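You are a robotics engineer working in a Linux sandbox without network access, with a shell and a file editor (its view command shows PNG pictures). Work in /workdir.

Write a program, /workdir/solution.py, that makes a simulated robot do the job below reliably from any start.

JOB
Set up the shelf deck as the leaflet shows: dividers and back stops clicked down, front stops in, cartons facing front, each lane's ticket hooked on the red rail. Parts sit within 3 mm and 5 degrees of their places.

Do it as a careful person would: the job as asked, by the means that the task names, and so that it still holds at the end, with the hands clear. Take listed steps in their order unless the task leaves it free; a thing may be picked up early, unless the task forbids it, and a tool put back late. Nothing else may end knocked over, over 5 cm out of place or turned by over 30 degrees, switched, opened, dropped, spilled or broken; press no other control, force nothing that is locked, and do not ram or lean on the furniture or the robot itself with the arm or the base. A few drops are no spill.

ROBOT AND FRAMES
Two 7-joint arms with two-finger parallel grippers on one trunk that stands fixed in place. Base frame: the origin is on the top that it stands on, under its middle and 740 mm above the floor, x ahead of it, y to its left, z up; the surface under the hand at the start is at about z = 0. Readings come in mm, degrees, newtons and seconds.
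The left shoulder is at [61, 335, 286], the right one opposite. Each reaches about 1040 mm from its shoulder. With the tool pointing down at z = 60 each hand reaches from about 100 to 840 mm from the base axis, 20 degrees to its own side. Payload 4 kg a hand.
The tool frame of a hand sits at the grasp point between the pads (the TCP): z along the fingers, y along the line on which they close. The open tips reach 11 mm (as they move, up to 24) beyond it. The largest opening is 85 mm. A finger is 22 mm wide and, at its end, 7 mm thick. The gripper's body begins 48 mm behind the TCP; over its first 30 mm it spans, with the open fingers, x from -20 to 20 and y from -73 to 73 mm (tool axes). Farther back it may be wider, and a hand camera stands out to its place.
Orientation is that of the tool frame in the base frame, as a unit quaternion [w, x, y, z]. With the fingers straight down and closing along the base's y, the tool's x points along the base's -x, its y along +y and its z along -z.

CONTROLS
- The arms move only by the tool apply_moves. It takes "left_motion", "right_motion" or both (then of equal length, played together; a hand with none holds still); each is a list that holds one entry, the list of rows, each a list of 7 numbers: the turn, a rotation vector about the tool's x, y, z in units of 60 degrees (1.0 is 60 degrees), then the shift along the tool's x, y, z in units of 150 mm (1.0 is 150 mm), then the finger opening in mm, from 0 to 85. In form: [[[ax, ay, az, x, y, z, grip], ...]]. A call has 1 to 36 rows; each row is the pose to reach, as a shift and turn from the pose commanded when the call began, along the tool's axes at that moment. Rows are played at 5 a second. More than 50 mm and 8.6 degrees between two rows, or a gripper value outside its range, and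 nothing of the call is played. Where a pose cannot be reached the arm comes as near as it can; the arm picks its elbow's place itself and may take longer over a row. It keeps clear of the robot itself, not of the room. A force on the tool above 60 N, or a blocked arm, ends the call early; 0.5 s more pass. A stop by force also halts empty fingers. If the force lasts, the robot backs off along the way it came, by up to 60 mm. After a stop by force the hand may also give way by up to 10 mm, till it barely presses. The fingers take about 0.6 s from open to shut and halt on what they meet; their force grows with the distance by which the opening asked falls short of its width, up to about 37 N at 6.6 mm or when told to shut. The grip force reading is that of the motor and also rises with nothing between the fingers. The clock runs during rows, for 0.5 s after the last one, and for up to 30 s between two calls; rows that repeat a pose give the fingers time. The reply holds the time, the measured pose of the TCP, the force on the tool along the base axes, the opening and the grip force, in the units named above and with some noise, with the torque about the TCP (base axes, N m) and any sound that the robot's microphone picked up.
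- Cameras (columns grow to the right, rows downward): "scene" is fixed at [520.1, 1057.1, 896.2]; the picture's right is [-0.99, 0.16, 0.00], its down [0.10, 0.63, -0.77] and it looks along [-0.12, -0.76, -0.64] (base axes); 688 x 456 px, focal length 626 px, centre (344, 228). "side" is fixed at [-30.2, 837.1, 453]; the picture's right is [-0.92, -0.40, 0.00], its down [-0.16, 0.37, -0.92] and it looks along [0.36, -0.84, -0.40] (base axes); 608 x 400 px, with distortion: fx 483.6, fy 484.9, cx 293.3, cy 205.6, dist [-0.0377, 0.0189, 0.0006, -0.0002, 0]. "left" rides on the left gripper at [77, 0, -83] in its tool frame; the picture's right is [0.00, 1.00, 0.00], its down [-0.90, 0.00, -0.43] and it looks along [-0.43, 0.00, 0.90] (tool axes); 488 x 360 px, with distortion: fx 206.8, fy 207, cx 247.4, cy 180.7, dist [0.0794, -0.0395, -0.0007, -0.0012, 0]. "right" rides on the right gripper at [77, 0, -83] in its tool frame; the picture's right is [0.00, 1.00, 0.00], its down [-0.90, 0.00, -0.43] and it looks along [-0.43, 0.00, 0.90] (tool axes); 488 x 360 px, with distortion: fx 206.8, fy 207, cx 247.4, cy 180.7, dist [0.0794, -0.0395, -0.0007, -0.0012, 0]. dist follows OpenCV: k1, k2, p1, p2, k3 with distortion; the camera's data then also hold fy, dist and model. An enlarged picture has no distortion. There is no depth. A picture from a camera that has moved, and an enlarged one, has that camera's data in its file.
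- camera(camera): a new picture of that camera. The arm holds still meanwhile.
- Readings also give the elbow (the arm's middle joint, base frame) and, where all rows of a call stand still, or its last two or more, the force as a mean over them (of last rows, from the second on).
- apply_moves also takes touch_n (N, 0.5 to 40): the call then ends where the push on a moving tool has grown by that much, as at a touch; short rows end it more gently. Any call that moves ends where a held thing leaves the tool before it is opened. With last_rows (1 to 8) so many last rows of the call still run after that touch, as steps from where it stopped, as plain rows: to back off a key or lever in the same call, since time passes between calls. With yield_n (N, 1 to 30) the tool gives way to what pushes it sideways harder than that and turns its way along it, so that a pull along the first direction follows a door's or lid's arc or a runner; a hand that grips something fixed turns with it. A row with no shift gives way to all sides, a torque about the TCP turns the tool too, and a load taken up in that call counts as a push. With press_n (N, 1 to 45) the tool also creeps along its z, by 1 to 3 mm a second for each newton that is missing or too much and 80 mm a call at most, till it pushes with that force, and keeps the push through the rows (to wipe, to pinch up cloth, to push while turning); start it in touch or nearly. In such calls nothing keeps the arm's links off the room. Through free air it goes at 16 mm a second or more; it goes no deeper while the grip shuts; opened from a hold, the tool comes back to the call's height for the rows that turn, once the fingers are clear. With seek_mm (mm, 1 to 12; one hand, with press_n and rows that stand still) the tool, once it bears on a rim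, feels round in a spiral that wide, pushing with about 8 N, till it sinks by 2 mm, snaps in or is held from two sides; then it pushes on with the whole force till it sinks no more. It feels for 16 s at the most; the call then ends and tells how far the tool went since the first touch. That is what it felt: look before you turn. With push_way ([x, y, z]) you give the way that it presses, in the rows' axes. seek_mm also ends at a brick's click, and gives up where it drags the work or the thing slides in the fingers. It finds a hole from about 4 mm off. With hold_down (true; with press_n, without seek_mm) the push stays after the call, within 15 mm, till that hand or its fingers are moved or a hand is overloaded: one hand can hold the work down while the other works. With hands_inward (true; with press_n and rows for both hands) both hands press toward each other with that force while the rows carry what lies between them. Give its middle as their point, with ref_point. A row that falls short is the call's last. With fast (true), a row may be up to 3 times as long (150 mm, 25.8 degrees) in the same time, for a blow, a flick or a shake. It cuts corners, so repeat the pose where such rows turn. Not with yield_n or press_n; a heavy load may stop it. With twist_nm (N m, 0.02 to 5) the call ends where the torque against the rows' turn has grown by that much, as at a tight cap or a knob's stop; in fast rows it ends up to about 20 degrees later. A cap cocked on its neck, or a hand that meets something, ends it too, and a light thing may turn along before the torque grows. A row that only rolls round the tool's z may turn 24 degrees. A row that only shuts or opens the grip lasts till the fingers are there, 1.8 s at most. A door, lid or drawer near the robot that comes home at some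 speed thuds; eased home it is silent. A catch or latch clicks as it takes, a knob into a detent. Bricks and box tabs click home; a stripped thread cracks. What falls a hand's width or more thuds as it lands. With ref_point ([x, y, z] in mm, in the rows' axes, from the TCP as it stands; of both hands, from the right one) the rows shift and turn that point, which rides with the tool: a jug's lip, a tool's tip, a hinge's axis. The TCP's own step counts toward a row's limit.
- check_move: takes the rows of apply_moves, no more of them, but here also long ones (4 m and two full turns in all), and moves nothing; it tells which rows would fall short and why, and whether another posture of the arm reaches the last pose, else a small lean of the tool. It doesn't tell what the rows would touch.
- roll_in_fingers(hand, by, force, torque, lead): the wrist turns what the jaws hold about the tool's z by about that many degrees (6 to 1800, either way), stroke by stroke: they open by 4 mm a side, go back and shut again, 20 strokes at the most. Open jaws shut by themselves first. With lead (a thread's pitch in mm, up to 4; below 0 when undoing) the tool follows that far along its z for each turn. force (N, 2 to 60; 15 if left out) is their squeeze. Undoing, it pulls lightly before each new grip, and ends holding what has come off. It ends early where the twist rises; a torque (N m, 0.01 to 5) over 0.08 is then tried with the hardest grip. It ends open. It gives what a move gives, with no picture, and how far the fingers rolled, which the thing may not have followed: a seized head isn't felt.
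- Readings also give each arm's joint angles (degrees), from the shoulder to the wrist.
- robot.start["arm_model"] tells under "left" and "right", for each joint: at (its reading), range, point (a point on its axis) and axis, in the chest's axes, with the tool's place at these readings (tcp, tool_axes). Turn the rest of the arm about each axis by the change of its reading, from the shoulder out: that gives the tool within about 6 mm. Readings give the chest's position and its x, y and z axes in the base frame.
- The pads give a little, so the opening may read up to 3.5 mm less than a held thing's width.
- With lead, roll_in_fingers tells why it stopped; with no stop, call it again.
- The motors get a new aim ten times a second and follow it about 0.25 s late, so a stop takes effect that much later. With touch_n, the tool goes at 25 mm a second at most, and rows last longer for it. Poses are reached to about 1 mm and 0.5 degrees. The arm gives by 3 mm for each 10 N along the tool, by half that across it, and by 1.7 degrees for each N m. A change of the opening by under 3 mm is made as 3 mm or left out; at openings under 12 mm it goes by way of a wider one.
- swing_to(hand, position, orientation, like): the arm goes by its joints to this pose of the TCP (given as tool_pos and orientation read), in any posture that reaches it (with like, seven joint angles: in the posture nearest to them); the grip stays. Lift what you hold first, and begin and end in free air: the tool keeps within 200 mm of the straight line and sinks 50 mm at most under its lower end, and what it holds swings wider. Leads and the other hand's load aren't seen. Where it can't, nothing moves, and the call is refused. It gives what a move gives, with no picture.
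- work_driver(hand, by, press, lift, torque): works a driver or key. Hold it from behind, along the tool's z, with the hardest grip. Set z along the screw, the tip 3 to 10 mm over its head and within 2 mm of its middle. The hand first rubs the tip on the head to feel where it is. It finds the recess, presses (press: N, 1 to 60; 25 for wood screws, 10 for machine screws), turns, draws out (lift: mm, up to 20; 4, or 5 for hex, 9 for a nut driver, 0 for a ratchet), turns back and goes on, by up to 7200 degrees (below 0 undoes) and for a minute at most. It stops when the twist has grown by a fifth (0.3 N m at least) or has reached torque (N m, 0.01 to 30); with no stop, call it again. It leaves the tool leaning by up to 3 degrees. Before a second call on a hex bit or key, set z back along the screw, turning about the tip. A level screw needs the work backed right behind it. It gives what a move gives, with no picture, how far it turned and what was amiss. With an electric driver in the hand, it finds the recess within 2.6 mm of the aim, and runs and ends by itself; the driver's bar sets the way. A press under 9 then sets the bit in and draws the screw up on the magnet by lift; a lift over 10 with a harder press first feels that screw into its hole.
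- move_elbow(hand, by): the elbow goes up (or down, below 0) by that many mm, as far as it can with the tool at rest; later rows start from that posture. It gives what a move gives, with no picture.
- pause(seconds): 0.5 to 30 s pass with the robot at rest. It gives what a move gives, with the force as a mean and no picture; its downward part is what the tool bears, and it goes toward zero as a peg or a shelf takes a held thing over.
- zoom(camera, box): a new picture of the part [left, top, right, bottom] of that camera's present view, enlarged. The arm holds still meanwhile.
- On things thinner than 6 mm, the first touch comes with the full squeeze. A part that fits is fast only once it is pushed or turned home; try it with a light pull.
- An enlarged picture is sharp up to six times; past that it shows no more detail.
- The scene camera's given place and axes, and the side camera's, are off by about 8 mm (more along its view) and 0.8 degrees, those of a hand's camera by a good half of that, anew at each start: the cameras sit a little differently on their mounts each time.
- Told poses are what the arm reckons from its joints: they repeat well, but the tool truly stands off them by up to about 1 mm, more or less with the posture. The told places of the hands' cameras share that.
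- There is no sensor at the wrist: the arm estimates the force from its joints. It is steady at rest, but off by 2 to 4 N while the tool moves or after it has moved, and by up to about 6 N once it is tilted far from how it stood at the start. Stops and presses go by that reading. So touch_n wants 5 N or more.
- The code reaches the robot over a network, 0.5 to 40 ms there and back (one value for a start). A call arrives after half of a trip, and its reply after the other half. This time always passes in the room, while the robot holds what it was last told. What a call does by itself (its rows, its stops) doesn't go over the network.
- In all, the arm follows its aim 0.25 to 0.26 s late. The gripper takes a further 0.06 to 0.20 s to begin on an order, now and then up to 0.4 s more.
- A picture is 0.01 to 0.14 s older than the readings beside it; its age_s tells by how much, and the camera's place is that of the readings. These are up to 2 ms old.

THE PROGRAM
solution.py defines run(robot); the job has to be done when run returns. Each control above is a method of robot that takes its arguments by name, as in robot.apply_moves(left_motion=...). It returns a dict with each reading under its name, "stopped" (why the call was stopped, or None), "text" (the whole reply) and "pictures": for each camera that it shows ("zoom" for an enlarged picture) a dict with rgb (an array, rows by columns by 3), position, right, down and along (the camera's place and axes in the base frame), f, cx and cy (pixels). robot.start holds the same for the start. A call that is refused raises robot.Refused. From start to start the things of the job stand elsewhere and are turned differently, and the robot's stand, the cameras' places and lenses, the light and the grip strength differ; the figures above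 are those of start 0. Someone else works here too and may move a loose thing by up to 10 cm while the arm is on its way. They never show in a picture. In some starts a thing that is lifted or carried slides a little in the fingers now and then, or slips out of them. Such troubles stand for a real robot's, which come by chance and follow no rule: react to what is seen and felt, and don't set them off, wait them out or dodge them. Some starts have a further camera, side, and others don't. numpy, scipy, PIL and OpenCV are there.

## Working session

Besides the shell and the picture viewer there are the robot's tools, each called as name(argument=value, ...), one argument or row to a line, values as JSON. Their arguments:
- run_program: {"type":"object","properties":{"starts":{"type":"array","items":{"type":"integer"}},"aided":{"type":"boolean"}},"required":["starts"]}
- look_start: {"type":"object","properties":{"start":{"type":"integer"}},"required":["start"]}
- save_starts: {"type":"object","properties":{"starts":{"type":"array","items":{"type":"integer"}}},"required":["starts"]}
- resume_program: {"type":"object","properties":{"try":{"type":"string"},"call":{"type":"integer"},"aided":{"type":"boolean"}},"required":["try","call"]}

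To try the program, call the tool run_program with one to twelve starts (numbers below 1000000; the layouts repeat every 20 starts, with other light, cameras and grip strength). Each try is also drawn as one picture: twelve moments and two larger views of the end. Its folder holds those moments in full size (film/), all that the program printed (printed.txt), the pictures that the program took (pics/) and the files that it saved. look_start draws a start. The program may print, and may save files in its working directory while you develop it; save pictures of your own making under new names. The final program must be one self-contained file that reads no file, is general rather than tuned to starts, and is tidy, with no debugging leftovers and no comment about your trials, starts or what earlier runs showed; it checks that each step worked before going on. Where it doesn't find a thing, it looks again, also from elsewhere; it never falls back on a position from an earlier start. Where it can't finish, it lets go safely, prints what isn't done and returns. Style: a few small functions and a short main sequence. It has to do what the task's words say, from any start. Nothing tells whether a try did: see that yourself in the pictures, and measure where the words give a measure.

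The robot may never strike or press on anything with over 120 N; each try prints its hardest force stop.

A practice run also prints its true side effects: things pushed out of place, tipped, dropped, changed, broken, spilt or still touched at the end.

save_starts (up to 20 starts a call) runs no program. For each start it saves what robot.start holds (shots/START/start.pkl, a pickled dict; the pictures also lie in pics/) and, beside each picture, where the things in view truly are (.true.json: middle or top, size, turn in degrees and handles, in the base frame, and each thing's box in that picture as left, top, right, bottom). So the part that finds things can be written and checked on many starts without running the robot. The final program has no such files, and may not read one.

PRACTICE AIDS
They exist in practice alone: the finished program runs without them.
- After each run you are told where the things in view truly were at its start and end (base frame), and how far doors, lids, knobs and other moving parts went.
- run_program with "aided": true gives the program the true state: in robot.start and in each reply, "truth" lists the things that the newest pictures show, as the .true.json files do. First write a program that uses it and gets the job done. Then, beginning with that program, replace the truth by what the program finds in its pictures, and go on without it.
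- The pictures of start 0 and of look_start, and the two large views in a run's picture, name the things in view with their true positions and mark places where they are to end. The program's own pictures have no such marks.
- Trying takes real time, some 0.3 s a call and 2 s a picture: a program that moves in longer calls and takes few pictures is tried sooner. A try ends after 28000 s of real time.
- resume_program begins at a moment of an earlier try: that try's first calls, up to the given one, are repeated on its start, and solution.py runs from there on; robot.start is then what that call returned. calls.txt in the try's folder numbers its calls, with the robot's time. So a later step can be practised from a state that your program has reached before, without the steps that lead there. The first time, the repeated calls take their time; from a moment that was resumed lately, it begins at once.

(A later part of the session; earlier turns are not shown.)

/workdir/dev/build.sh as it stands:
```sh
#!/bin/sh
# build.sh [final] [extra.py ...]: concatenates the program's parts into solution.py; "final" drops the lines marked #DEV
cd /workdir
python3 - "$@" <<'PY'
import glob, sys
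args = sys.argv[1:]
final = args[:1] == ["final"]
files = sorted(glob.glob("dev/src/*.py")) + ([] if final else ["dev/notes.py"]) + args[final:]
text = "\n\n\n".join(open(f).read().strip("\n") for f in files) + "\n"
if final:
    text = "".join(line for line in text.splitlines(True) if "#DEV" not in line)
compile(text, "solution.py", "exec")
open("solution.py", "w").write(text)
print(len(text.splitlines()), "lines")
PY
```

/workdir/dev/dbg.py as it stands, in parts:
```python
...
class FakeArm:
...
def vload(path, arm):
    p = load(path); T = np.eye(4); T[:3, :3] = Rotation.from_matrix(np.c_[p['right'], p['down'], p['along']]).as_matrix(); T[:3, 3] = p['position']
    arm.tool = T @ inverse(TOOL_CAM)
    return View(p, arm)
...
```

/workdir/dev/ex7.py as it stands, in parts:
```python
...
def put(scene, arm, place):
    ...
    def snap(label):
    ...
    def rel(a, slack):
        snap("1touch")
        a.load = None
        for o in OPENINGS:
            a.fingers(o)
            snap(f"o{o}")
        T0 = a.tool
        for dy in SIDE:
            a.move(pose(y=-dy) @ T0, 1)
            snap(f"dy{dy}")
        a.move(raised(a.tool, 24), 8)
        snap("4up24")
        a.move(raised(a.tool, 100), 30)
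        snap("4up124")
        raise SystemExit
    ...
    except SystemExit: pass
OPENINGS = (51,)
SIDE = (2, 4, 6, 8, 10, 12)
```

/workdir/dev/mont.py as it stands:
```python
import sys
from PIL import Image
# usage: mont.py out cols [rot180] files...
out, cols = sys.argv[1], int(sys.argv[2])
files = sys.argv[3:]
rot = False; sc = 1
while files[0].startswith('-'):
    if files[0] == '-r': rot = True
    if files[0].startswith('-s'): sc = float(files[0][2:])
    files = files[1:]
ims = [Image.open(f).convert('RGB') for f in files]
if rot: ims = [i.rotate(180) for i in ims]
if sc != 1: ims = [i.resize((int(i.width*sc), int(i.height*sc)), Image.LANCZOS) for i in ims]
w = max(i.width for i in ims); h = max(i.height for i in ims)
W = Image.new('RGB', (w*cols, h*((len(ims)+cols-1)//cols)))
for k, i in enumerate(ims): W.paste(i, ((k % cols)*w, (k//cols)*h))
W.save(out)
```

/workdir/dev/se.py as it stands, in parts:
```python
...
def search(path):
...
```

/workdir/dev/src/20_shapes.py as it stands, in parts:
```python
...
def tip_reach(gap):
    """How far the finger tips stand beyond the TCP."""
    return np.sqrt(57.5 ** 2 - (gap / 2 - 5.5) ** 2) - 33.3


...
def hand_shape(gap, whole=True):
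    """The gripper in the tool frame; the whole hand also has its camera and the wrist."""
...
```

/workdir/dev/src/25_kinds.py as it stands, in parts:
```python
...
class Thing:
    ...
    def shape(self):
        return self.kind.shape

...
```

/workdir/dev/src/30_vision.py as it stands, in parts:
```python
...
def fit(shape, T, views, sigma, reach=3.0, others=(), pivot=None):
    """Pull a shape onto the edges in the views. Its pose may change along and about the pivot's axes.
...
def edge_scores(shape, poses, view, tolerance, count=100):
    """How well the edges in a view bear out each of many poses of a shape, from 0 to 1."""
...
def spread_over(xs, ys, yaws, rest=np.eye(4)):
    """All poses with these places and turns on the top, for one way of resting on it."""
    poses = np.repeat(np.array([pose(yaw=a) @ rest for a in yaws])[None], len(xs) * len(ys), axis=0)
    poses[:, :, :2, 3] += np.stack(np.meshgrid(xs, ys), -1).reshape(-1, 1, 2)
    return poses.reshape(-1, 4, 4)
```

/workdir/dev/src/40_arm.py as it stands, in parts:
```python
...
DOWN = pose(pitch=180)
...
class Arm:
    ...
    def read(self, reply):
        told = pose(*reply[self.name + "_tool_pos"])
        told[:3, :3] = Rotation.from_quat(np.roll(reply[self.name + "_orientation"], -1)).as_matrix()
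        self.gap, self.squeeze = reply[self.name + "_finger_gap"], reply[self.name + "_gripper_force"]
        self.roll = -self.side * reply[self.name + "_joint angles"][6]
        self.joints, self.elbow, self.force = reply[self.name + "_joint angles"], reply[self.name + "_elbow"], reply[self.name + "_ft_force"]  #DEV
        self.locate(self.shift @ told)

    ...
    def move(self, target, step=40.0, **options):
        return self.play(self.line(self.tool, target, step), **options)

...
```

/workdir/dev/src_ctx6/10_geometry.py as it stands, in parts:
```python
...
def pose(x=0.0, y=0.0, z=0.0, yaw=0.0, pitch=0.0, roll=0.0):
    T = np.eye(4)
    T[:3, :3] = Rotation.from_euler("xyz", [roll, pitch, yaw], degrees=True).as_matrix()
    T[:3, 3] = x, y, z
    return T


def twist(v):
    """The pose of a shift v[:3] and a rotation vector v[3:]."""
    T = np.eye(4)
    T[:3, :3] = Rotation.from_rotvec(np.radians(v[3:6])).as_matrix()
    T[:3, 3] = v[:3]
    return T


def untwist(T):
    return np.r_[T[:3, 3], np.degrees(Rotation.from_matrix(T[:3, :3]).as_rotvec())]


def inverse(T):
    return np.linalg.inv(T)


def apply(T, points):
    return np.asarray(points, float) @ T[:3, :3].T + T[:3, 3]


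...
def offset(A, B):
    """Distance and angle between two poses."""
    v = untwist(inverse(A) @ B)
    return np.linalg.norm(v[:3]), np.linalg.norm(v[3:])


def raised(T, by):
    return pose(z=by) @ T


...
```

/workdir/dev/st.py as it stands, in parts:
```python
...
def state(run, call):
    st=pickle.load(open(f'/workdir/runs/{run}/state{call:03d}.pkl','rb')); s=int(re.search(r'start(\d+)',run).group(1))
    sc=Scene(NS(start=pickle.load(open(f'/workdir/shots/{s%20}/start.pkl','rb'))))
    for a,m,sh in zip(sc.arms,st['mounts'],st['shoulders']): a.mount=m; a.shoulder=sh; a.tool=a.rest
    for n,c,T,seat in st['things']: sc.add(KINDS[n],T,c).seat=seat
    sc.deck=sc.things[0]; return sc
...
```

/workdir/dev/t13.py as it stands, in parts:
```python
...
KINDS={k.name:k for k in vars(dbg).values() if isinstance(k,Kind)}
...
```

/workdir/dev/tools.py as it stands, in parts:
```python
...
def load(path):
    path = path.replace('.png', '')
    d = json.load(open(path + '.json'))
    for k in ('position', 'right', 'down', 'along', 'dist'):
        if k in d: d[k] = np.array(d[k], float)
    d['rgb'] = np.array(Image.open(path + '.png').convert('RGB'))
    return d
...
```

```bash
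cd /workdir; grep -E "SNAP|touch" runs/025_start47/log.txt | cut -c1-200
```

```text
  37 c1005 1324.2 SNAP 0hover 48.4 37.8 [249.9 169.5 113.5 0.23 0.11 179.9] [0.40 0.10 2.10] [106.1 0.88 170.5 0.32 233.7 0.78]
  41 c1007 1328.5   touch 10.9 [-0.86 0.21] [-0.60 1.40 2.30]
  56 c1010 1334.3 SNAP 1touch 48.4 37.9 [257.9 171.0 72.9 -2.98 -1.72 -180.0] [0.10 0.40 2.10] [106.0 0.90 171.0 0.66 233.7 0.69]
  58 c1012 1335.8 SNAP o51 51.1 0.00 [257.9 171.0 72.8 -2.98 -1.71 -179.8] [-0.10 0.40 1.90] [106.1 0.93 170.4 0.74 235.1 0.72]
  60 c1014 1337.4 SNAP dy2 51.1 0.10 [257.7 169.3 72.9 -2.98 -1.72 -180.0] [0.30 1.70 0.80] [106.0 0.91 170.3 0.72 235.0 0.67]
  63 c1016 1338.9 SNAP dy4 51.1 0.10 [258.4 166.6 73.1 -2.98 -1.72 -180.0] [0.00 1.50 1.70] [105.6 0.88 168.5 0.64 234.9 0.72]
  67 c1018 1340.3 SNAP dy6 51.1 0.00 [257.4 165.8 72.8 -2.98 -1.72 -180.0] [0.40 1.60 1.10] [105.9 0.91 169.8 0.59 235.0 0.65]
  70 c1020 1341.8 SNAP dy8 51.1 0.00 [258.4 162.6 72.8 -2.98 -1.71 -179.8] [-0.20 2.40 -0.50] [106.1 0.76 170.4 0.62 234.8 0.67]
  73 c1022 1343.2 SNAP dy10 51.1 0.10 [257.6 160.9 72.9 -2.98 -1.72 -180.0] [0.10 1.10 1.60] [104.4 0.85 169.6 0.61 234.9 0.67]
  76 c1024 1344.5 SNAP dy12 51.1 0.10 [257.5 159.4 73.0 -2.99 -1.71 -179.5] [-0.20 1.50 1.30] [103.3 0.84 169.4 0.60 234.9 0.63]
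  79 c1026 1346.2 SNAP 4up24 51.1 0.00 [258.0 158.5 96.9 -2.99 -1.82 -179.5] [-0.60 0.70 -0.60] [103.0 0.86 170.5 0.61 236.3 0.71]
  81 c1028 1348.0 SNAP 4up124 51.1 0.10 [257.3 159.5 196.9 -2.99 -1.82 -179.5] [-0.30 0.30 0.10] [102.8 0.87 170.6 0.49 236.1 0.78]
```

```bash
cd /workdir && python3 - <<'EOF'
s=open('dev/ex7.py').read()
s=s.replace('''        a.load = None
''','''        a.move(raised(a.tool, 7), 4)
        snap("lifted")
        a.load = None
''').replace("OPENINGS = (51,)\nSIDE = (2, 4, 6, 8, 10, 12)","OPENINGS = (53,)\nSIDE = ()")
open('dev/ex7.py','w').write(s)
EOF
python3 dev/resume.py 021_start47 981 dev/ex7.py
```

```text
2001 lines
```

resume_program(
  try="021_start47",
  call=981,
)

```text
start 47: the program ran to its end; ended at 1343 s after 37 calls; force stops 0; side effects: none; picture: runs/026_start47/film.png
truly, at the start (base frame, mm): front stop middle [273.0, -34.0, 28.0], turned -100.0 degrees; serum carton middle [345.0, -116.0, 50.0], turned -101.0 degrees; serum carton middle [572.0, -105.0, 50.0], turned -100.0 degrees; price ticket middle [127.0, 12.0, 39.0], turned -86.0 degrees; front stop middle [259.0, -111.0, 28.0], turned -100.0 degrees; serum carton middle [376.0, 1.0, 50.0], turned -76.0 degrees; serum carton middle [453.0, -183.0, 50.0], turned -105.0 degrees; price ticket middle [133.0, -65.0, 39.0], turned -86.0 degrees; front stop middle [245.0, -188.0, 28.0], turned -100.0 degrees; serum carton middle [434.0, 10.0, 50.0], turned -90.0 degrees; serum carton middle [435.0, -74.0, 50.0], turned -90.0 degrees; price ticket middle [121.0, 90.0, 39.0], turned -86.0 degrees; lane divider middle [320.0, 356.0, 29.0], turned -91.0 degrees; lane divider middle [298.0, 399.0, 29.0], turned -90.0 degrees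; lane divider middle [345.0, 459.0, 29.0], turned -93.0 degrees; lane divider middle [317.0, 527.0, 29.0], turned -72.0 degrees
truly, at the end (base frame, mm): front stop middle [291.0, 234.0, 45.0], turned -90.0 degrees; serum carton middle [311.0, 234.0, 84.0], turned -90.0 degrees; serum carton middle [347.0, 234.0, 84.0], turned -90.0 degrees; price ticket middle [268.0, 233.0, 43.0], turned -90.0 degrees; front stop middle [291.0, 170.0, 45.0], turned -90.0 degrees; serum carton middle [346.0, 170.0, 84.0], turned -89.0 degrees; serum carton middle [311.0, 169.0, 84.0], turned -92.0 degrees; price ticket middle [268.0, 168.0, 43.0], turned -89.0 degrees; front stop middle [290.0, 106.0, 45.0], turned -90.0 degrees; serum carton middle [348.0, 107.0, 84.0], turned -90.0 degrees; serum carton middle [313.0, 105.0, 84.0], turned -90.0 degrees; price ticket middle [269.0, 106.0, 43.0], turned -90.0 degrees; lane divider middle [353.0, 74.0, 63.0], turned -90.0 degrees; lane divider middle [353.0, 138.0, 63.0], turned -90.0 degrees; lane divider middle [353.0, 202.0, 63.0], turned -90.0 degrees; lane divider middle [353.0, 266.0, 63.0], turned -90.0 degrees
```

```bash
cd /workdir; grep -E "SNAP|touch|heard|SOUGHT" runs/026_start47/log.txt | cut -c1-200; grep -E "SOUGHT|hold|heard|STOPP" runs/025_start47/log.txt | cut -c1-250
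```

```text
  36 c1005 1324.3 SNAP 0hover 48.4 37.8 [248.7 169.6 113.0 0.46 -0.11 179.9] [0.50 1.00 1.80] [106.0 0.85 169.3 0.32 233.1 0.82]
  41 c1007 1328.7   touch 11.1 [-0.00 0.63] [-1.10 1.60 3.4]
  54 c1008 1335.2   SOUGHT 0.59 [1.57 -2.11] [0.40 0.70 0.70]
  57 c1010 1336.4 SNAP 1touch 48.4 37.9 [260.6 167.2 73.0 3.8 -0.00 -179.9] [0.20 0.80 2.30] [105.8 0.91 169.7 0.62 233.7 0.88]
  59 c1012 1337.7 SNAP lifted 48.4 37.6 [260.4 167.5 79.4 3.7 -0.00 -179.9] [0.10 1.00 -0.10] [105.7 0.92 168.9 0.50 233.6 0.57]
  62 c1014 1339.3 SNAP o53 53.2 0.00 [260.3 167.5 79.3 3.7 -0.00 -179.9] [0.10 1.00 0.00] [105.7 0.91 168.8 0.69 233.4 0.60]
  63 c1016 1341.0 SNAP 4up24 53.2 0.00 [260.3 167.8 103.3 3.7 -0.00 -179.9] [0.00 0.80 -1.00] [105.8 0.92 168.2 0.69 233.3 0.71]
  65 c1018 1342.8 SNAP 4up124 53.2 0.10 [261.0 167.4 203.0 3.7 0.00 180.0] [0.20 -0.60 0.60] [105.8 0.82 168.3 0.72 232.9 0.69]
  35 c1004 1324.2   hold 2 0.59 [0.34 0.01 -0.41 0.03 -0.20 -0.06]
  53 c1008 1333.2    STOPPED stopped in row 3 (left hand): it sank and bears again, or is held from two sides; the commanded pose is now the measured one
  53 c1008 1333.2   SOUGHT 0.56 [0.58 0.38] [0.40 0.50 2.80]
```

```bash
cd /workdir && python3 dev/mont.py view/a.png 1 runs/024_start47/s*holdticket.jpg runs/025_start47/s*holdticket.jpg runs/026_start47/s*holdticket.jpg; grep -E "seen| at |grip" runs/02[3456]_start47/log.txt | cut -c1-160; grep -h -A0 "grip 4[78]\.[0-9]" runs/02[01]*/log.txt | awk '{print $5}' | sort | uniq -c
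```

```text
runs/023_start47/log.txt:1145 c992 1306.1   seen 1.00 [-1.52 0.46 -0.01] 0.50
runs/023_start47/log.txt:1149 c994 1312.5   at [0.39 -0.43 0.34 0.33 0.36 -0.31] [-0.60 0.60 0.60]
runs/023_start47/log.txt:1151 c995 1314.4   grip 48.0 38.0 [-0.60 0.70 0.70]
runs/024_start47/log.txt:  11 c992 1306.1   seen 0.96 [-1.48 0.51 -0.01] 0.15
runs/024_start47/log.txt:  16 c994 1312.4   at [-0.84 -0.46 0.74 -0.22 -0.24 0.07] [0.20 1.40 2.10]
runs/024_start47/log.txt:  17 c995 1313.9   grip 48.0 38.1 [0.20 1.30 2.20]
runs/025_start47/log.txt:  11 c992 1305.8   seen 0.54 [-1.11 0.58 -0.01] 2.85
runs/025_start47/log.txt:  16 c994 1312.2   at [-0.23 0.09 0.24 -0.11 -0.23 0.24] [-0.50 1.20 2.20]
runs/025_start47/log.txt:  18 c995 1314.1   grip 48.4 38.0 [-0.60 1.10 2.20]
runs/026_start47/log.txt:  12 c992 1305.9   seen 0.62 [-0.49 0.66 -0.01] 4.5
runs/026_start47/log.txt:  16 c994 1312.2   at [0.15 0.04 0.14 0.22 0.13 0.21] [-0.50 1.30 1.70]
runs/026_start47/log.txt:  18 c995 1314.1   grip 48.4 37.7 [-0.90 0.50 1.70]
     11 
      5 47.9
      7 48.0
```

View /workdir/view/a.png

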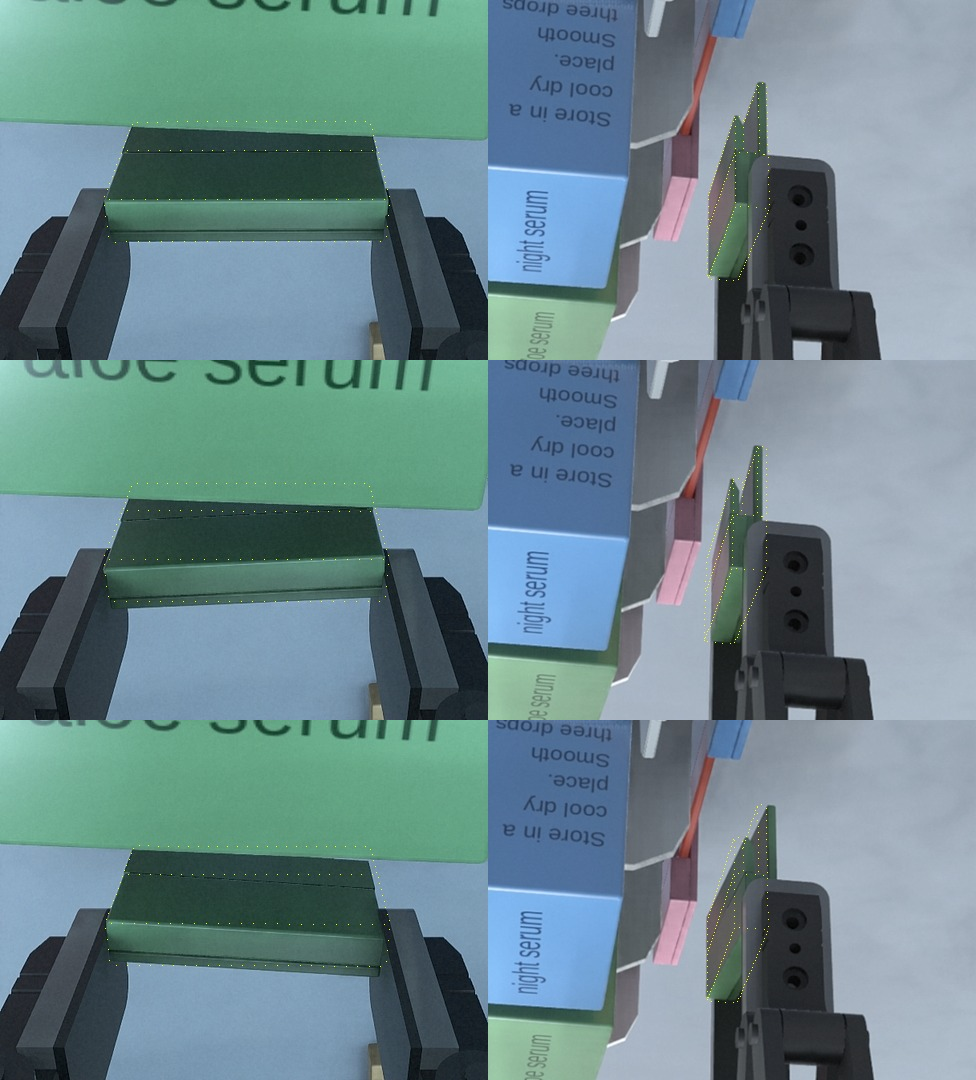

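```bash
cd /workdir && cat > dev/t40.py <<'EOF'
import glob,re,sys,collections,numpy as np
np.set_printoptions(precision=2,suppress=True,linewidth=200)
D=collections.defaultdict(lambda: collections.defaultdict(list))
for f in sorted(sum((glob.glob(f'/workdir/runs/{p}*/log.txt') for p in sys.argv[1:]),[])):
    kind=None
    for l in open(f):
        m=re.search(r' plan (divider|back stop|front stop|carton|ticket)',l)
        if m: kind=m.group(1)
        if m:=re.search(r'  seen ([\d.]+) \[(.*?)\] ([\d.]+)',l): D[kind]['seen q'].append(float(m[1])); D[kind]['seen shift'].append(np.linalg.norm(np.array(m[2].split(),float))); D[kind]['seen turn'].append(float(m[3]))
        if m:=re.search(r'  hold (\d) ([\d.]+)',l): D[kind]['hold q'].append(float(m[2]))
        if m:=re.search(r'  sits ([\d.]+) \[(.*?)\] ([\d.]+) ([\d.]+)',l): D[kind]['sits q'].append(float(m[1])); D[kind]['sits d'].append(float(m[3])); D[kind]['sits a'].append(float(m[4]))
        if m:=re.search(r'  touch ([-\d.]+)',l): D[kind]['touch'].append(float(m[1]))
for k,d in D.items():
    print(k)
    for n,v in d.items(): print('   %-11s'%n,len(v),np.percentile(v,[0,2,5,10,50,90,95,98,100]))
EOF
ls runs | cut -d_ -f1 | uniq -c | tail -14 | tr '\n' ' '; python3 dev/t40.py 01[4-9] 02[0-2]
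```

```text
      1 013       1 014       4 015      12 016      12 017       1 018       1 019      12 020       4 021       1 022       1 023       1 024       1 025       1 026 ticket
   seen q      76 [0.37 0.48 0.52 0.66 0.95 1.   1.   1.   1.  ]
   seen shift  76 [0.1  0.14 0.26 0.39 0.9  1.77 1.87 1.97 2.44]
   seen turn   76 [0.   0.01 0.02 0.05 0.29 0.89 1.33 1.48 1.75]
   touch       59 [-1.   -0.67 -0.64 -0.29  0.85 15.14 25.11 26.35 27.7 ]
   sits q      51 [0.42 0.7  0.74 0.78 0.92 0.96 0.98 0.98 0.99]
   sits d      51 [0.2  0.23 0.28 0.28 0.67 1.03 1.23 1.96 2.13]
   sits a      51 [0.02 0.07 0.19 0.2  0.5  0.76 1.   1.04 1.05]
   hold q      57 [0.55 0.6  0.62 0.69 0.9  0.96 0.98 0.98 0.99]
divider
   seen q      185 [0.1  0.33 0.41 0.53 0.72 0.81 0.83 0.85 0.88]
   seen shift  185 [0.05 0.1  0.16 0.25 0.62 1.24 1.58 1.97 2.64]
   seen turn   185 [0.03 0.04 0.04 0.05 0.12 0.39 0.53 0.76 2.06]
   touch       139 [0.44 0.84 1.02 1.15 1.69 2.23 2.46 6.27 8.1 ]
   sits q      138 [0.61 0.61 0.62 0.64 0.69 0.74 0.75 0.75 0.76]
   sits d      138 [0.05 0.1  0.12 0.18 0.42 0.73 0.82 0.96 1.19]
   sits a      138 [0.02 0.06 0.09 0.14 0.27 0.52 0.67 0.84 1.98]
   hold q      131 [0.42 0.54 0.58 0.6  0.65 0.71 0.73 0.75 0.79]
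back stop
   seen q      126 [0.3  0.33 0.49 0.86 0.97 1.   1.   1.   1.  ]
   seen shift  126 [0.04 0.1  0.14 0.22 0.62 1.38 1.61 1.87 2.79]
   seen turn   126 [0.02 0.03 0.04 0.06 0.42 1.04 1.3  2.   4.4 ]
   touch       94 [0.3  0.63 0.81 1.   1.65 7.21 7.6  8.27 8.7 ]
   sits q      89 [0.34 0.74 0.83 0.86 0.96 0.98 0.99 0.99 1.  ]
   sits d      89 [0.03 0.09 0.15 0.19 0.41 0.92 1.27 2.01 3.4 ]
   sits a      89 [0.13 0.15 0.17 0.21 0.41 0.74 0.96 1.   1.2 ]
   hold q      98 [0.7  0.72 0.74 0.77 0.94 0.97 0.98 0.99 0.99]
front stop
   seen q      89 [0.   0.63 0.67 0.7  0.82 0.93 0.97 0.97 0.99]
   seen shift  89 [0.   0.03 0.11 0.16 0.59 0.99 1.29 1.38 1.83]
   seen turn   89 [0.   0.02 0.05 0.08 0.3  0.81 1.35 2.01 2.59]
   touch       80 [-0.9  -0.66 -0.34 -0.19  0.45 12.38 18.86 60.04 60.3 ]
   sits q      74 [0.58 0.65 0.68 0.7  0.78 0.85 0.86 0.88 0.88]
   sits d      74 [0.2  0.2  0.23 0.31 0.57 1.11 1.37 1.57 1.96]
   sits a      74 [0.02 0.11 0.16 0.18 0.36 0.64 0.69 0.72 0.96]
   hold q      77 [0.65 0.66 0.69 0.73 0.82 0.9  0.91 0.93 0.96]
carton
   seen q      186 [0.1  0.34 0.46 0.8  0.93 0.99 1.   1.   1.  ]
   seen shift  186 [0.03 0.15 0.17 0.22 0.58 1.24 1.45 1.83 2.98]
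   seen turn   186 [0.01 0.04 0.06 0.08 0.26 0.69 1.01 1.42 3.7 ]
   touch       144 [-2.23 -1.77 -1.55 -1.35 -0.23  0.96  5.98 42.67 43.1 ]
   sits q      135 [0.63 0.78 0.82 0.87 0.97 1.   1.   1.   1.  ]
   sits d      135 [0.13 0.29 0.37 0.53 0.99 1.62 1.8  1.91 2.08]
   sits a      135 [0.06 0.17 0.22 0.28 0.61 1.1  1.33 1.61 2.21]
   hold q      152 [0.62 0.77 0.8  0.83 0.95 0.99 0.99 1.   1.  ]
```

```bash
cd /workdir && cat dev/st.py | cut -c1-220; du -sh runs/020_start* | head -3; df -h /workdir | tail -1; ls runs/020_start*/state*.pkl | wc -l; ls runs/017_start*/state*.pkl | wc -l; grep -c zoom runs/021_start47/calls.txt; ls runs/021_start47/pics/*zoom.png | wc -l
```

```text
"""offline scenes from saved states"""
import sys, re; sys.path.insert(0,'/workdir/dev')
from t13 import *
def state(run, call):
    st=pickle.load(open(f'/workdir/runs/{run}/state{call:03d}.pkl','rb')); s=int(re.search(r'start(\d+)',run).group(1))
    sc=Scene(NS(start=pickle.load(open(f'/workdir/shots/{s%20}/start.pkl','rb'))))
    for a,m,sh in zip(sc.arms,st['mounts'],st['shoulders']): a.mount=m; a.shoulder=sh; a.tool=a.rest
    for n,c,T,seat in st['things']: sc.add(KINDS[n],T,c).seat=seat
    sc.deck=sc.things[0]; return sc
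def why(sc,part,grasp,T,slack):
    tool,hand=T@grasp.pose,hand_shape(grasp.opening(slack))
    return sorted((round(min(gap_between(hand,raised(tool,r),[(t.shape,t.pose)],30) for r in (0,30)),1),t.kind.name) for t in sc.things if t is not part)[:2]
21M	runs/020_start20
22M	runs/020_start23
21M	runs/020_start24
/dev/vda        252G  5.0G   77G   7% /
51
192
235
235
```

```bash
cd /workdir && cat > dev/picks.py <<'EOF'
from sv import *
def picks(run):
    d=f'/workdir/runs/{run}'
    calls=[int(l.split()[0]) for l in open(d+'/calls.txt') if l.strip().endswith('zoom')]
    fs=sorted(glob.glob(d+'/pics/*_zoom.png'),key=lambda f:int(f.split('/')[-1].split('_')[0]))
    if len(calls)!=len(fs): return
    pic=dict(zip(calls,fs)); states=sorted(int(re.findall(r'state(\d+)',f)[0]) for f in glob.glob(d+'/state*.pkl'))
    for l in open(d+'/log.txt'):
        if m:=re.search(r'c(\d+) .* plan (divider|back stop|front stop|carton|ticket) \w+ \[(.*?)\] (left|right)',l):
            plan=m; 
        if m:=re.search(r'c(\d+) .*  seen ([\d.]+)',l):
            c=int(m[1]); s=max(k for k in states if k<=c); st=pickle.load(open(f'{d}/state{s:03d}.pkl','rb'))
            k=plan[4]=='right'; arm=FakeArm(st['mounts'][k]); arm.shift=st['shifts'][k]
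            P=pose(*map(float,plan[3].split())); things=[(KINDS[n].shape,T) for n,_,T,_ in st['things']]
            i=int(np.argmin([np.linalg.norm((T-P)[:3,3]) for _,T in things]))
            yield run,c,KINDS[plan[2]],things[i][1],vload(pic[c],arm),things[:i]+things[i+1:],float(m[2])
EOF
cat > dev/t41.py <<'EOF'
from picks import *
from multiprocessing import Pool
SIG=(3,3,0.3,0.2,0.2,3)
def multi(shape,T,views,others,n,tol):
    pv=pose(*apply(T,shape.middle))
    G=pv@spread_over(np.arange(-4,4.1,1),np.arange(-4,4.1,1),np.arange(-4,4.1,2))@inverse(pv)@T
    s=sum(edge_scores(shape,G,v,tol) for v in views)
    res=[fit(shape,T,views,SIG,3.5,others,pv)]+[fit(shape,G[i],views,SIG,1.5,others,pv) for i in np.argsort(-s)[:n]]
    return res
def one(run):
    rng=np.random.default_rng(0); out=[]
    for run,c,kind,T,v,others,q0 in picks(run):
        sh=kind.shape; pv=pose(*apply(T,sh.middle)); trials=[]
        for k in range(4):
            U=T if k==0 else pv@pose(*rng.normal(0,1,2),0,rng.normal(0,1))@inverse(pv)@T
            trials.append(multi(sh,U,[v],others,1,0.7))
        best=max((r for t in trials for r in t),key=lambda r:r[1]); m=pose(*sh.middle)
        err=lambda r: (*offset(r[0]@m,best[0]@m),r[1])
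        for t in trials: out.append((kind.name,run,c,best[1],*err(t[0]),*err(max(t,key=lambda r:r[1]))))
    return out
runs=[f.split('/')[-1] for p in sys.argv[1:] for f in sorted(glob.glob(f'/workdir/runs/{p}*'))]
R=sum(Pool(2).map(one,runs),[])
for k in sorted({r[0] for r in R}):
    a=np.array([r[3:] for r in R if r[0]==k]); bad=lambda d,g:((d>0.8)|(g>1.5)).sum()
    print(k,len(a),'old bad',bad(a[:,1],a[:,2]),'new bad',bad(a[:,4],a[:,5]),'best q pct',np.percentile(a[:,0],[0,5,10,50]))
for r in R:
    if r[7]>0.8 or r[8]>1.5: print(*r[:3],np.array(r[3:]))
EOF
cd dev && time python3 t41.py 021 020_start2
```

```text
back stop 68 old bad 0 new bad 0 best q pct [0.95 0.96 0.96 0.98]
carton 104 old bad 13 new bad 4 best q pct [0.85 0.87 0.87 0.94]
divider 124 old bad 31 new bad 5 best q pct [0.61 0.62 0.65 0.75]
front stop 56 old bad 15 new bad 9 best q pct [0.75 0.75 0.79 0.87]
ticket 48 old bad 7 new bad 0 best q pct [0.79 0.79 0.83 0.9 ]
front stop 021_start41 673 [0.9  0.22 1.25 0.69 1.87 0.1  0.85]
divider 021_start47 175 [0.82 0.99 1.04 0.51 3.72 0.02 0.66]
front stop 021_start47 374 [0.96 2.09 2.72 0.46 1.69 0.24 0.91]
carton 021_start47 626 [0.96 7.15 0.55 0.47 2.37 4.   0.48]
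carton 021_start47 626 [0.96 6.73 0.25 0.46 2.46 3.79 0.47]
carton 021_start47 626 [0.96 7.32 0.41 0.48 2.84 3.91 0.51]
front stop 021_start48 612 [0.79 2.5  0.29 0.76 2.5  0.24 0.78]
front stop 021_start48 612 [0.79 2.53 0.65 0.78 2.53 0.65 0.78]
front stop 021_start48 612 [0.79 3.77 0.22 0.53 2.49 0.45 0.75]
front stop 021_start48 644 [0.8  2.15 0.06 0.67 2.4  0.16 0.74]
front stop 021_start48 670 [0.87 2.18 0.81 0.68 1.68 0.27 0.81]
carton 021_start48 895 [0.89 7.23 1.46 0.45 4.12 0.06 0.55]
front stop 021_start49 357 [0.75 2.32 0.14 0.64 2.05 0.28 0.69]
front stop 021_start49 410 [0.88 2.91 1.11 0.53 1.67 0.6  0.79]
divider 020_start20 102 [0.64 1.64 1.26 0.58 1.7  1.25 0.62]
divider 020_start20 131 [0.61 1.45 1.3  0.53 1.45 1.3  0.53]
divider 020_start23 161 [0.73 1.98 0.1  0.62 1.47 0.1  0.72]
divider 020_start24 106 [0.74 1.44 1.04 0.65 1.44 1.04 0.65]
real	0m28.261s
user	0m53.017s
sys	0m0.503s
```

```bash
cd /workdir && cat >> dev/picks.py <<'EOF'
def holds(run, base=None):
    d=f'/workdir/runs/{run}'
    calls=[int(l.split()[0]) for l in open(d+'/calls.txt') if l.strip().endswith('zoom')]
    fs=sorted(glob.glob(d+'/pics/*_zoom.png'),key=lambda f:int(f.split('/')[-1].split('_')[0]))
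    calls=calls[len(calls)-len(fs):]
    pic=dict(zip(calls,fs)); states=sorted(int(re.findall(r'state(\d+)',f)[0]) for f in glob.glob(d+'/state*.pkl'))
    shifts={}; prev=''
    for l in open(d+'/log.txt'):
        if m:=re.search(r' plan (divider|back stop|front stop|carton|ticket) \w+ \[(.*?)\] (left|right) total \S+ w (\S+) pick \[(.*?)\] put \[(.*?)\] (HANDOVER)?',l): plan=m
        if m:=re.search(r'anchor (\w+) .*\[(.*?)\]$',l.strip()): shifts[m[1]]=pose(*map(float,m[2].split()))
        if m:=re.search(r'  grip (\S+)',l): gap=float(m[1])
        if (m:=re.search(r'c(\d+) .*  hold 2 ([\d.]+)',l)) and 'anchor' in prev and not plan[7] and len(shifts)==2:
            c=int(m[1]); s=max(k for k in states if k<=c); st=pickle.load(open(f'{d}/state{s:03d}.pkl','rb'))
            k=int(plan[3]=='right'); arms=[FakeArm(st['mounts'][i]) for i in (0,1)]; arms[k].gap=gap
            for a,n,f in zip(arms,('left','right'),(pic[c-1],pic[c])):
                a.shift=shifts[n]; vload(f,a); a.true_tool=a.shift@a.tool
            views=[]
            for i,(a,f) in enumerate(zip(arms,(pic[c-1],pic[c]))):
                v=vload(f,a); o=arms[1-i]; v.hands=[(hand_shape(round(a.gap),whole=False),a.true_tool),(hand_shape(round(o.gap)),o.true_tool)]; views.append(v)
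            P=pose(*map(float,plan[2].split())); things=[(KINDS[n].shape,T) for n,_,T,_ in st['things']]
            i=int(np.argmin([np.linalg.norm((T-P)[:3,3]) for _,T in things]))
            G=inverse(P)@pose(*map(float,plan[5].split()))@inverse(DOWN); tool=arms[k].true_tool; w=float(plan[4])
            yield run,c,KINDS[plan[1]],tool@inverse(G),views,things[:i]+things[i+1:],tool@pose(z=tip_reach(w)-10),w,float(m[2])
        prev=l
EOF
cat > dev/t42.py <<'EOF'
from picks import *
from multiprocessing import Pool
NOISE=np.random.default_rng(0).normal(size=(1500,6))
def refit2(shape,T,views,sigma,reach,others,pivot,n=2):
    best=fit(shape,T,views,sigma,reach,others,pivot)
    G=pivot@np.array([twist(v) for v in 0.6*NOISE*sigma])@inverse(pivot)@T
    s=sum(edge_scores(shape,G,v,0.7) for v in views)
    for i in np.argsort(-s)[:n]:
        r=fit(shape,G[i],views,sigma,1.5,others,pivot)
        if r[1]>best[1]+0.04: best=r
    return best
def one(run):
    rng=np.random.default_rng(0); out=[]
    for run,c,kind,T,views,others,pv,w,q0 in holds(run):
        sh=kind.shape; OLD=(3,.5,3,.4,5,.3); NEW=(3,.5,3,1.5,5,1.5) if w>20 else OLD
        trials=[]
        for k in range(3):
            U=T if k==0 else pv@twist(rng.normal(size=6)*[1,0.2,1,0.3+(w>20),1,0.2+2*(w>20)])@inverse(pv)@T
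            trials.append([fit(sh,U,views,OLD,2.5,others,pv),fit(sh,U,views,NEW,2.5,others,pv),refit2(sh,U,views,NEW,2.5,others,pv)])
        best=max((r for t in trials for r in t),key=lambda r:r[1])
        err=lambda r: (np.linalg.norm(apply(r[0],sh.corners)-apply(best[0],sh.corners),axis=1).max(),r[1])
        for k,t in enumerate(trials): out.append((kind.name,run,c,k,w,q0,best[1],*err(t[0]),*err(t[1]),*err(t[2]),*untwist(inverse(pv)@t[2][0]@inverse(T)@pv)[[3,5]]))
    return out
runs=[f.split('/')[-1] for p in sys.argv[1:] for f in sorted(glob.glob(f'/workdir/runs/{p}*'))]
R=sum(Pool(2).map(one,runs,1),[])
for k in sorted({r[0] for r in R}):
  for first in (True,False):
    a=np.array([r[5:] for r in R if r[0]==k and (r[3]==0)==first])
    if len(a): print(k,'as is' if first else 'shaken',len(a),'bad',[(a[:,i]>0.9).sum() for i in (2,4,6)],'mean err',a[:,[2,4,6]].mean(0),'q',a[:,[0,1,3,5,7]].mean(0),'skew sd',a[:,8:].std(0))
for r in R:
    if r[11]>0.9 or r[1][:3]>'022' and r[3]==0: print(*r[:5],np.array(r[5:]))
EOF
cd dev && time python3 t42.py 021 020_start2 024 025 026
```

```text
back stop as is 6 bad [np.int64(0), np.int64(0), np.int64(0)] mean err [0.04 0.04 0.04] q [0.94 0.94 0.94 0.94 0.94] skew sd [0.09 0.11]
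back stop shaken 12 bad [np.int64(0), np.int64(0), np.int64(0)] mean err [0.21 0.21 0.16] q [0.94 0.94 0.92 0.92 0.93] skew sd [0.13 0.17]
carton as is 1 bad [np.int64(0), np.int64(0), np.int64(0)] mean err [0.57 0.41 0.41] q [0.88 0.91 0.91 0.9  0.9 ] skew sd [0. 0.]
carton shaken 2 bad [np.int64(2), np.int64(1), np.int64(0)] mean err [3.59 2.03 0.36] q [0.88 0.91 0.55 0.74 0.91] skew sd [0.   0.01]
divider as is 19 bad [np.int64(2), np.int64(2), np.int64(1)] mean err [0.32 0.32 0.23] q [0.65 0.65 0.63 0.63 0.64] skew sd [0.14 0.11]
divider shaken 38 bad [np.int64(7), np.int64(7), np.int64(3)] mean err [0.64 0.64 0.36] q [0.65 0.65 0.61 0.61 0.64] skew sd [0.22 0.13]
front stop as is 10 bad [np.int64(0), np.int64(0), np.int64(0)] mean err [0.28 0.28 0.3 ] q [0.83 0.86 0.84 0.84 0.85] skew sd [0.03 0.07]
front stop shaken 20 bad [np.int64(2), np.int64(2), np.int64(4)] mean err [0.32 0.32 0.54] q [0.83 0.86 0.83 0.83 0.85] skew sd [0.32 0.16]
ticket as is 11 bad [np.int64(5), np.int64(2), np.int64(0)] mean err [0.84 0.57 0.23] q [0.87 0.95 0.87 0.9  0.95] skew sd [0.37 1.51]
ticket shaken 22 bad [np.int64(18), np.int64(12), np.int64(7)] mean err [2.14 1.61 0.76] q [0.87 0.95 0.71 0.81 0.93] skew sd [1.08 1.39]
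front stop 021_start47 386 1 3.0 [0.83 0.85 0.38 0.81 0.38 0.81 2.07 0.85 0.25 0.12]
ticket 021_start47 972 1 48.0 [0.98 0.98 1.66 0.68 1.1  0.97 1.1  0.97 1.46 0.56]
ticket 021_start47 1003 2 48.0 [ 0.93  0.96  2.52  0.71  0.98  0.88  0.98  0.88 -0.88 -1.03]
front stop 021_start48 624 1 3.0 [ 0.89  0.88  0.09  0.81  0.09  0.81  2.38  0.85 -0.46 -0.09]
front stop 021_start48 624 2 3.0 [ 0.89  0.88  1.07  0.87  1.07  0.87  1.07  0.87 -0.65  0.18]
front stop 021_start48 656 1 3.0 [ 0.75  0.83  1.72  0.59  1.72  0.59  2.11  0.83 -0.32 -0.22]
ticket 021_start48 1084 2 48.0 [0.99 0.99 2.67 0.56 2.91 0.69 1.05 0.95 0.64 0.68]
divider 020_start20 114 1 3.0 [ 0.62  0.4   1.73  0.33  1.73  0.33  1.73  0.33 -0.07 -0.01]
divider 020_start20 114 2 3.0 [ 0.62  0.4   1.96  0.36  1.96  0.36  1.96  0.36 -0.62 -0.01]
divider 020_start23 144 0 3.0 [ 0.58  0.59  1.13  0.59  1.13  0.59  1.13  0.59 -0.19 -0.17]
divider 020_start23 144 2 3.0 [ 0.58  0.59  1.16  0.59  1.16  0.59  1.16  0.59  0.1  -0.19]
ticket 024_start47 1004 0 48.0 [ 0.96  0.95  1.02  0.93  0.85  0.93  0.85  0.93 -0.11 -0.76]
ticket 024_start47 1004 1 48.0 [ 0.96  0.95  1.56  0.81  1.02  0.93  1.02  0.93  0.07 -0.65]
ticket 025_start47 1004 0 48.0 [ 0.59  0.94  2.15  0.6   0.    0.94  0.    0.94  0.33 -3.23]
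ticket 025_start47 1004 1 48.0 [ 0.59  0.94  3.57  0.53  3.35  0.55  2.47  0.82  2.66 -2.21]
ticket 025_start47 1004 2 48.0 [ 0.59  0.94  3.65  0.51  2.79  0.57  1.32  0.93 -0.39 -3.55]
ticket 026_start47 1004 0 48.0 [ 0.57  0.96  2.76  0.54  2.78  0.55  0.25  0.95 -0.32  3.62]
ticket 026_start47 1004 2 48.0 [ 0.57  0.96  4.31  0.43  4.54  0.43  2.56  0.91 -2.69  2.2 ]
real	0m43.182s
user	1m22.920s
sys	0m0.245s
```

```bash
cd /workdir && grep -E "plan |bearings|anchor|sits|MOVED|DROPPED|FOUND" runs/021_start48/log.txt | sed -n '/plan carton/,/plan ticket/p' | cut -c1-130 | sed 's/^ *[0-9]* //' | tail -62
```

```text
c689 901.4 plan carton pink [576.2 -190.9 0.00 18.6 0.00 0.00] right total 0.38 w 56 pick [576.2 -190.9 101.6 -161.4 0.00 0.0
c705 919.9 DROPPED carton [575.4 -192.2 128.8 17.9 0.20 -0.49]
c756 969.5 FOUND AGAIN carton [584.5 -228.8 28.0 -22.6 -0.00 90.0] 0.79
c756 969.5 plan carton pink [384.7 -331.5 0.00 -7.9 0.00 0.00] right total 1.67 w 34 pick [384.7 -331.5 105.0 -97.9 -0.00 0.0
c769 994.2    bearings 2 0.79 [-0.35 0.03 -0.01]
c769 994.2    anchor left 0.47 68 [-0.73 -0.07 -0.03] [0.36 0.38 0.26]
c769 994.2    anchor right 0.93 199 [-0.24 0.02 -0.04] [0.06 0.08 0.06]
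c777 1005.0    bearings 2 0.72 [-0.09 -0.28 -0.04]
c777 1005.0    anchor left 0.51 67 [-0.78 -0.11 -0.01] [0.36 0.38 0.26]
c777 1005.0    anchor right 0.91 206 [-0.01 -0.25 -0.09] [0.07 0.33 0.15]
c779 1005.0   sits 0.98 [0.96 1.27 1.49 0.82 0.04 -0.07] 1.87 0.82
c779 1005.0 plan carton blue [481.7 -127.1 0.00 34.5 0.00 0.00] right total 0.09 w 56 pick [481.7 -127.1 101.6 -145.5 0.00 0.
c792 1019.5    bearings 2 0.56 [-0.06 0.48 0.02]
c792 1019.5    anchor left 0.47 68 [-0.75 -0.10 -0.02] [0.36 0.38 0.26]
c792 1019.5    anchor right 0.90 91 [-0.02 0.38 0.02] [0.08 -0.05 0.13]
c800 1030.2    bearings 2 0.56 [0.08 0.31 -0.01]
c800 1030.2    anchor left 0.48 67 [-0.78 -0.12 -0.01] [0.36 0.38 0.26]
c800 1030.2    anchor right 0.94 90 [0.11 0.24 -0.10] [-0.02 -0.29 0.23]
c802 1030.2   sits 1.00 [0.65 0.12 0.54 -0.08 -0.63 -0.64] 0.58 0.90
c802 1030.2 plan carton green [377.3 -97.1 0.00 0.75 0.00 0.00] right total 0.95 w 34 pick [377.3 -97.1 105.0 -89.3 -0.00 0.0
c815 1046.0    bearings 2 0.70 [-0.15 -0.22 0.09]
c815 1046.0    anchor left 0.44 68 [-0.76 -0.11 -0.01] [0.36 0.38 0.26]
c815 1046.0    anchor right 0.92 158 [-0.10 -0.17 0.00] [0.07 -0.12 0.23]
c823 1057.0    bearings 2 0.70 [-0.01 -0.13 0.08]
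c823 1057.0    anchor left 0.47 68 [-0.67 -0.08 -0.02] [0.36 0.38 0.26]
c823 1057.0    anchor right 0.92 146 [0.01 -0.10 0.04] [0.06 -0.02 0.19]
c825 1057.0   sits 1.00 [-0.01 0.29 1.67 0.16 -0.21 -0.51] 1.68 0.57
c825 1057.0 plan carton pink [584.5 -228.8 28.0 -22.6 -0.00 90.0] right total 36.8 w 34 pick [570.1 -263.3 42.8 -112.6 -10.0 
c853 1119.5    bearings 2 0.83 [0.88 0.50 -0.24]
c853 1119.5 MOVED deck 0.83 [0.88 0.50 -0.24]
c853 1119.5    anchor left 0.98 132 [0.01 0.01 0.09] [0.35 0.37 0.17]
c853 1119.5    anchor right 0.31 36 [-0.51 -0.06 -0.07] [0.06 -0.02 0.19]
c861 1130.2    bearings 2 0.81 [0.01 -0.23 0.07]
c861 1130.2    anchor left 0.97 96 [-0.01 -0.21 0.06] [0.36 0.58 0.10]
c861 1130.2    anchor right 0.36 36 [0.15 -0.02 0.00] [0.06 -0.02 0.19]
c862 1130.2   sits 0.97 [-0.46 0.30 0.31 -0.14 1.05 -0.21] 0.69 1.08
c862 1130.2 plan carton blue [432.4 -207.2 0.00 23.6 0.00 0.00] right total 1.56 w 56 pick [432.4 -207.2 101.6 -156.4 0.00 0.
c880 1151.9    bearings 2 0.56 [-0.79 -0.14 0.23]
c880 1151.9    anchor left 0.38 71 [-0.15 -0.46 0.21] [0.36 0.58 0.10]
c880 1151.9    anchor right 0.91 76 [-0.65 -0.00 0.07] [0.72 -0.01 0.13]
c888 1162.6    bearings 2 0.55 [-0.27 -0.13 0.25]
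c888 1162.6    anchor left 0.34 73 [0.08 -0.42 0.21] [0.36 0.58 0.10]
c888 1162.6    anchor right 0.93 67 [-0.21 0.11 0.04] [0.93 -0.12 0.09]
c890 1162.6   sits 1.00 [-0.46 -0.45 0.89 0.24 0.82 -0.14] 1.13 0.87
c890 1162.6 plan carton green [509.4 -333.2 0.00 -30.5 0.00 0.00] right total 22.2 w 56 pick [509.4 -333.2 107.6 149.5 0.00 0
c903 1179.5    bearings 2 0.64 [0.03 -1.45 0.23]
c903 1179.5 MOVED deck 0.64 [0.03 -1.45 0.23]
c903 1179.5    anchor left 0.41 72 [-0.02 -0.02 0.00] [0.36 0.58 0.10]
c903 1179.5    anchor right 0.98 46 [0.00 0.01 -0.02] [0.93 -0.13 0.11]
c911 1190.2    bearings 2 0.63 [-0.16 3.9 0.02]
c911 1190.2 MOVED deck 0.63 [-0.16 3.9 0.02]
c911 1190.2    anchor left 0.48 73 [-0.03 -0.05 0.02] [0.36 0.58 0.10]
c911 1190.2    anchor right 1.00 37 [-0.00 -0.00 -0.00] [0.93 -0.13 0.11]
c913 1190.2   sits 0.65 [-0.55 0.10 0.36 -0.17 0.73 -0.07] 0.45 0.76
c913 1190.2 plan ticket pink [225.8 -188.1 20.0 6.0 0.00 0.00] left total 6.1 w 48 pick [216.9 -189.0 69.1 -174.0 0.00 0.00] 
```

```bash
cd /workdir && ls runs/021_start48/s*deck.jpg | tr '\n' ' '; python3 dev/mont.py view/a.png 2 runs/021_start48/s792_deck.jpg runs/021_start48/s880_deck.jpg runs/021_start48/s903_deck.jpg runs/021_start48/s911_deck.jpg runs/021_start48/s933_deck.jpg
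```

```text
runs/021_start48/s792_deck.jpg runs/021_start48/s800_deck.jpg runs/021_start48/s853_deck.jpg runs/021_start48/s880_deck.jpg runs/021_start48/s888_deck.jpg runs/021_start48/s903_deck.jpg runs/021_start48/s911_deck.jpg runs/021_start48/s933_deck.jpg 
```

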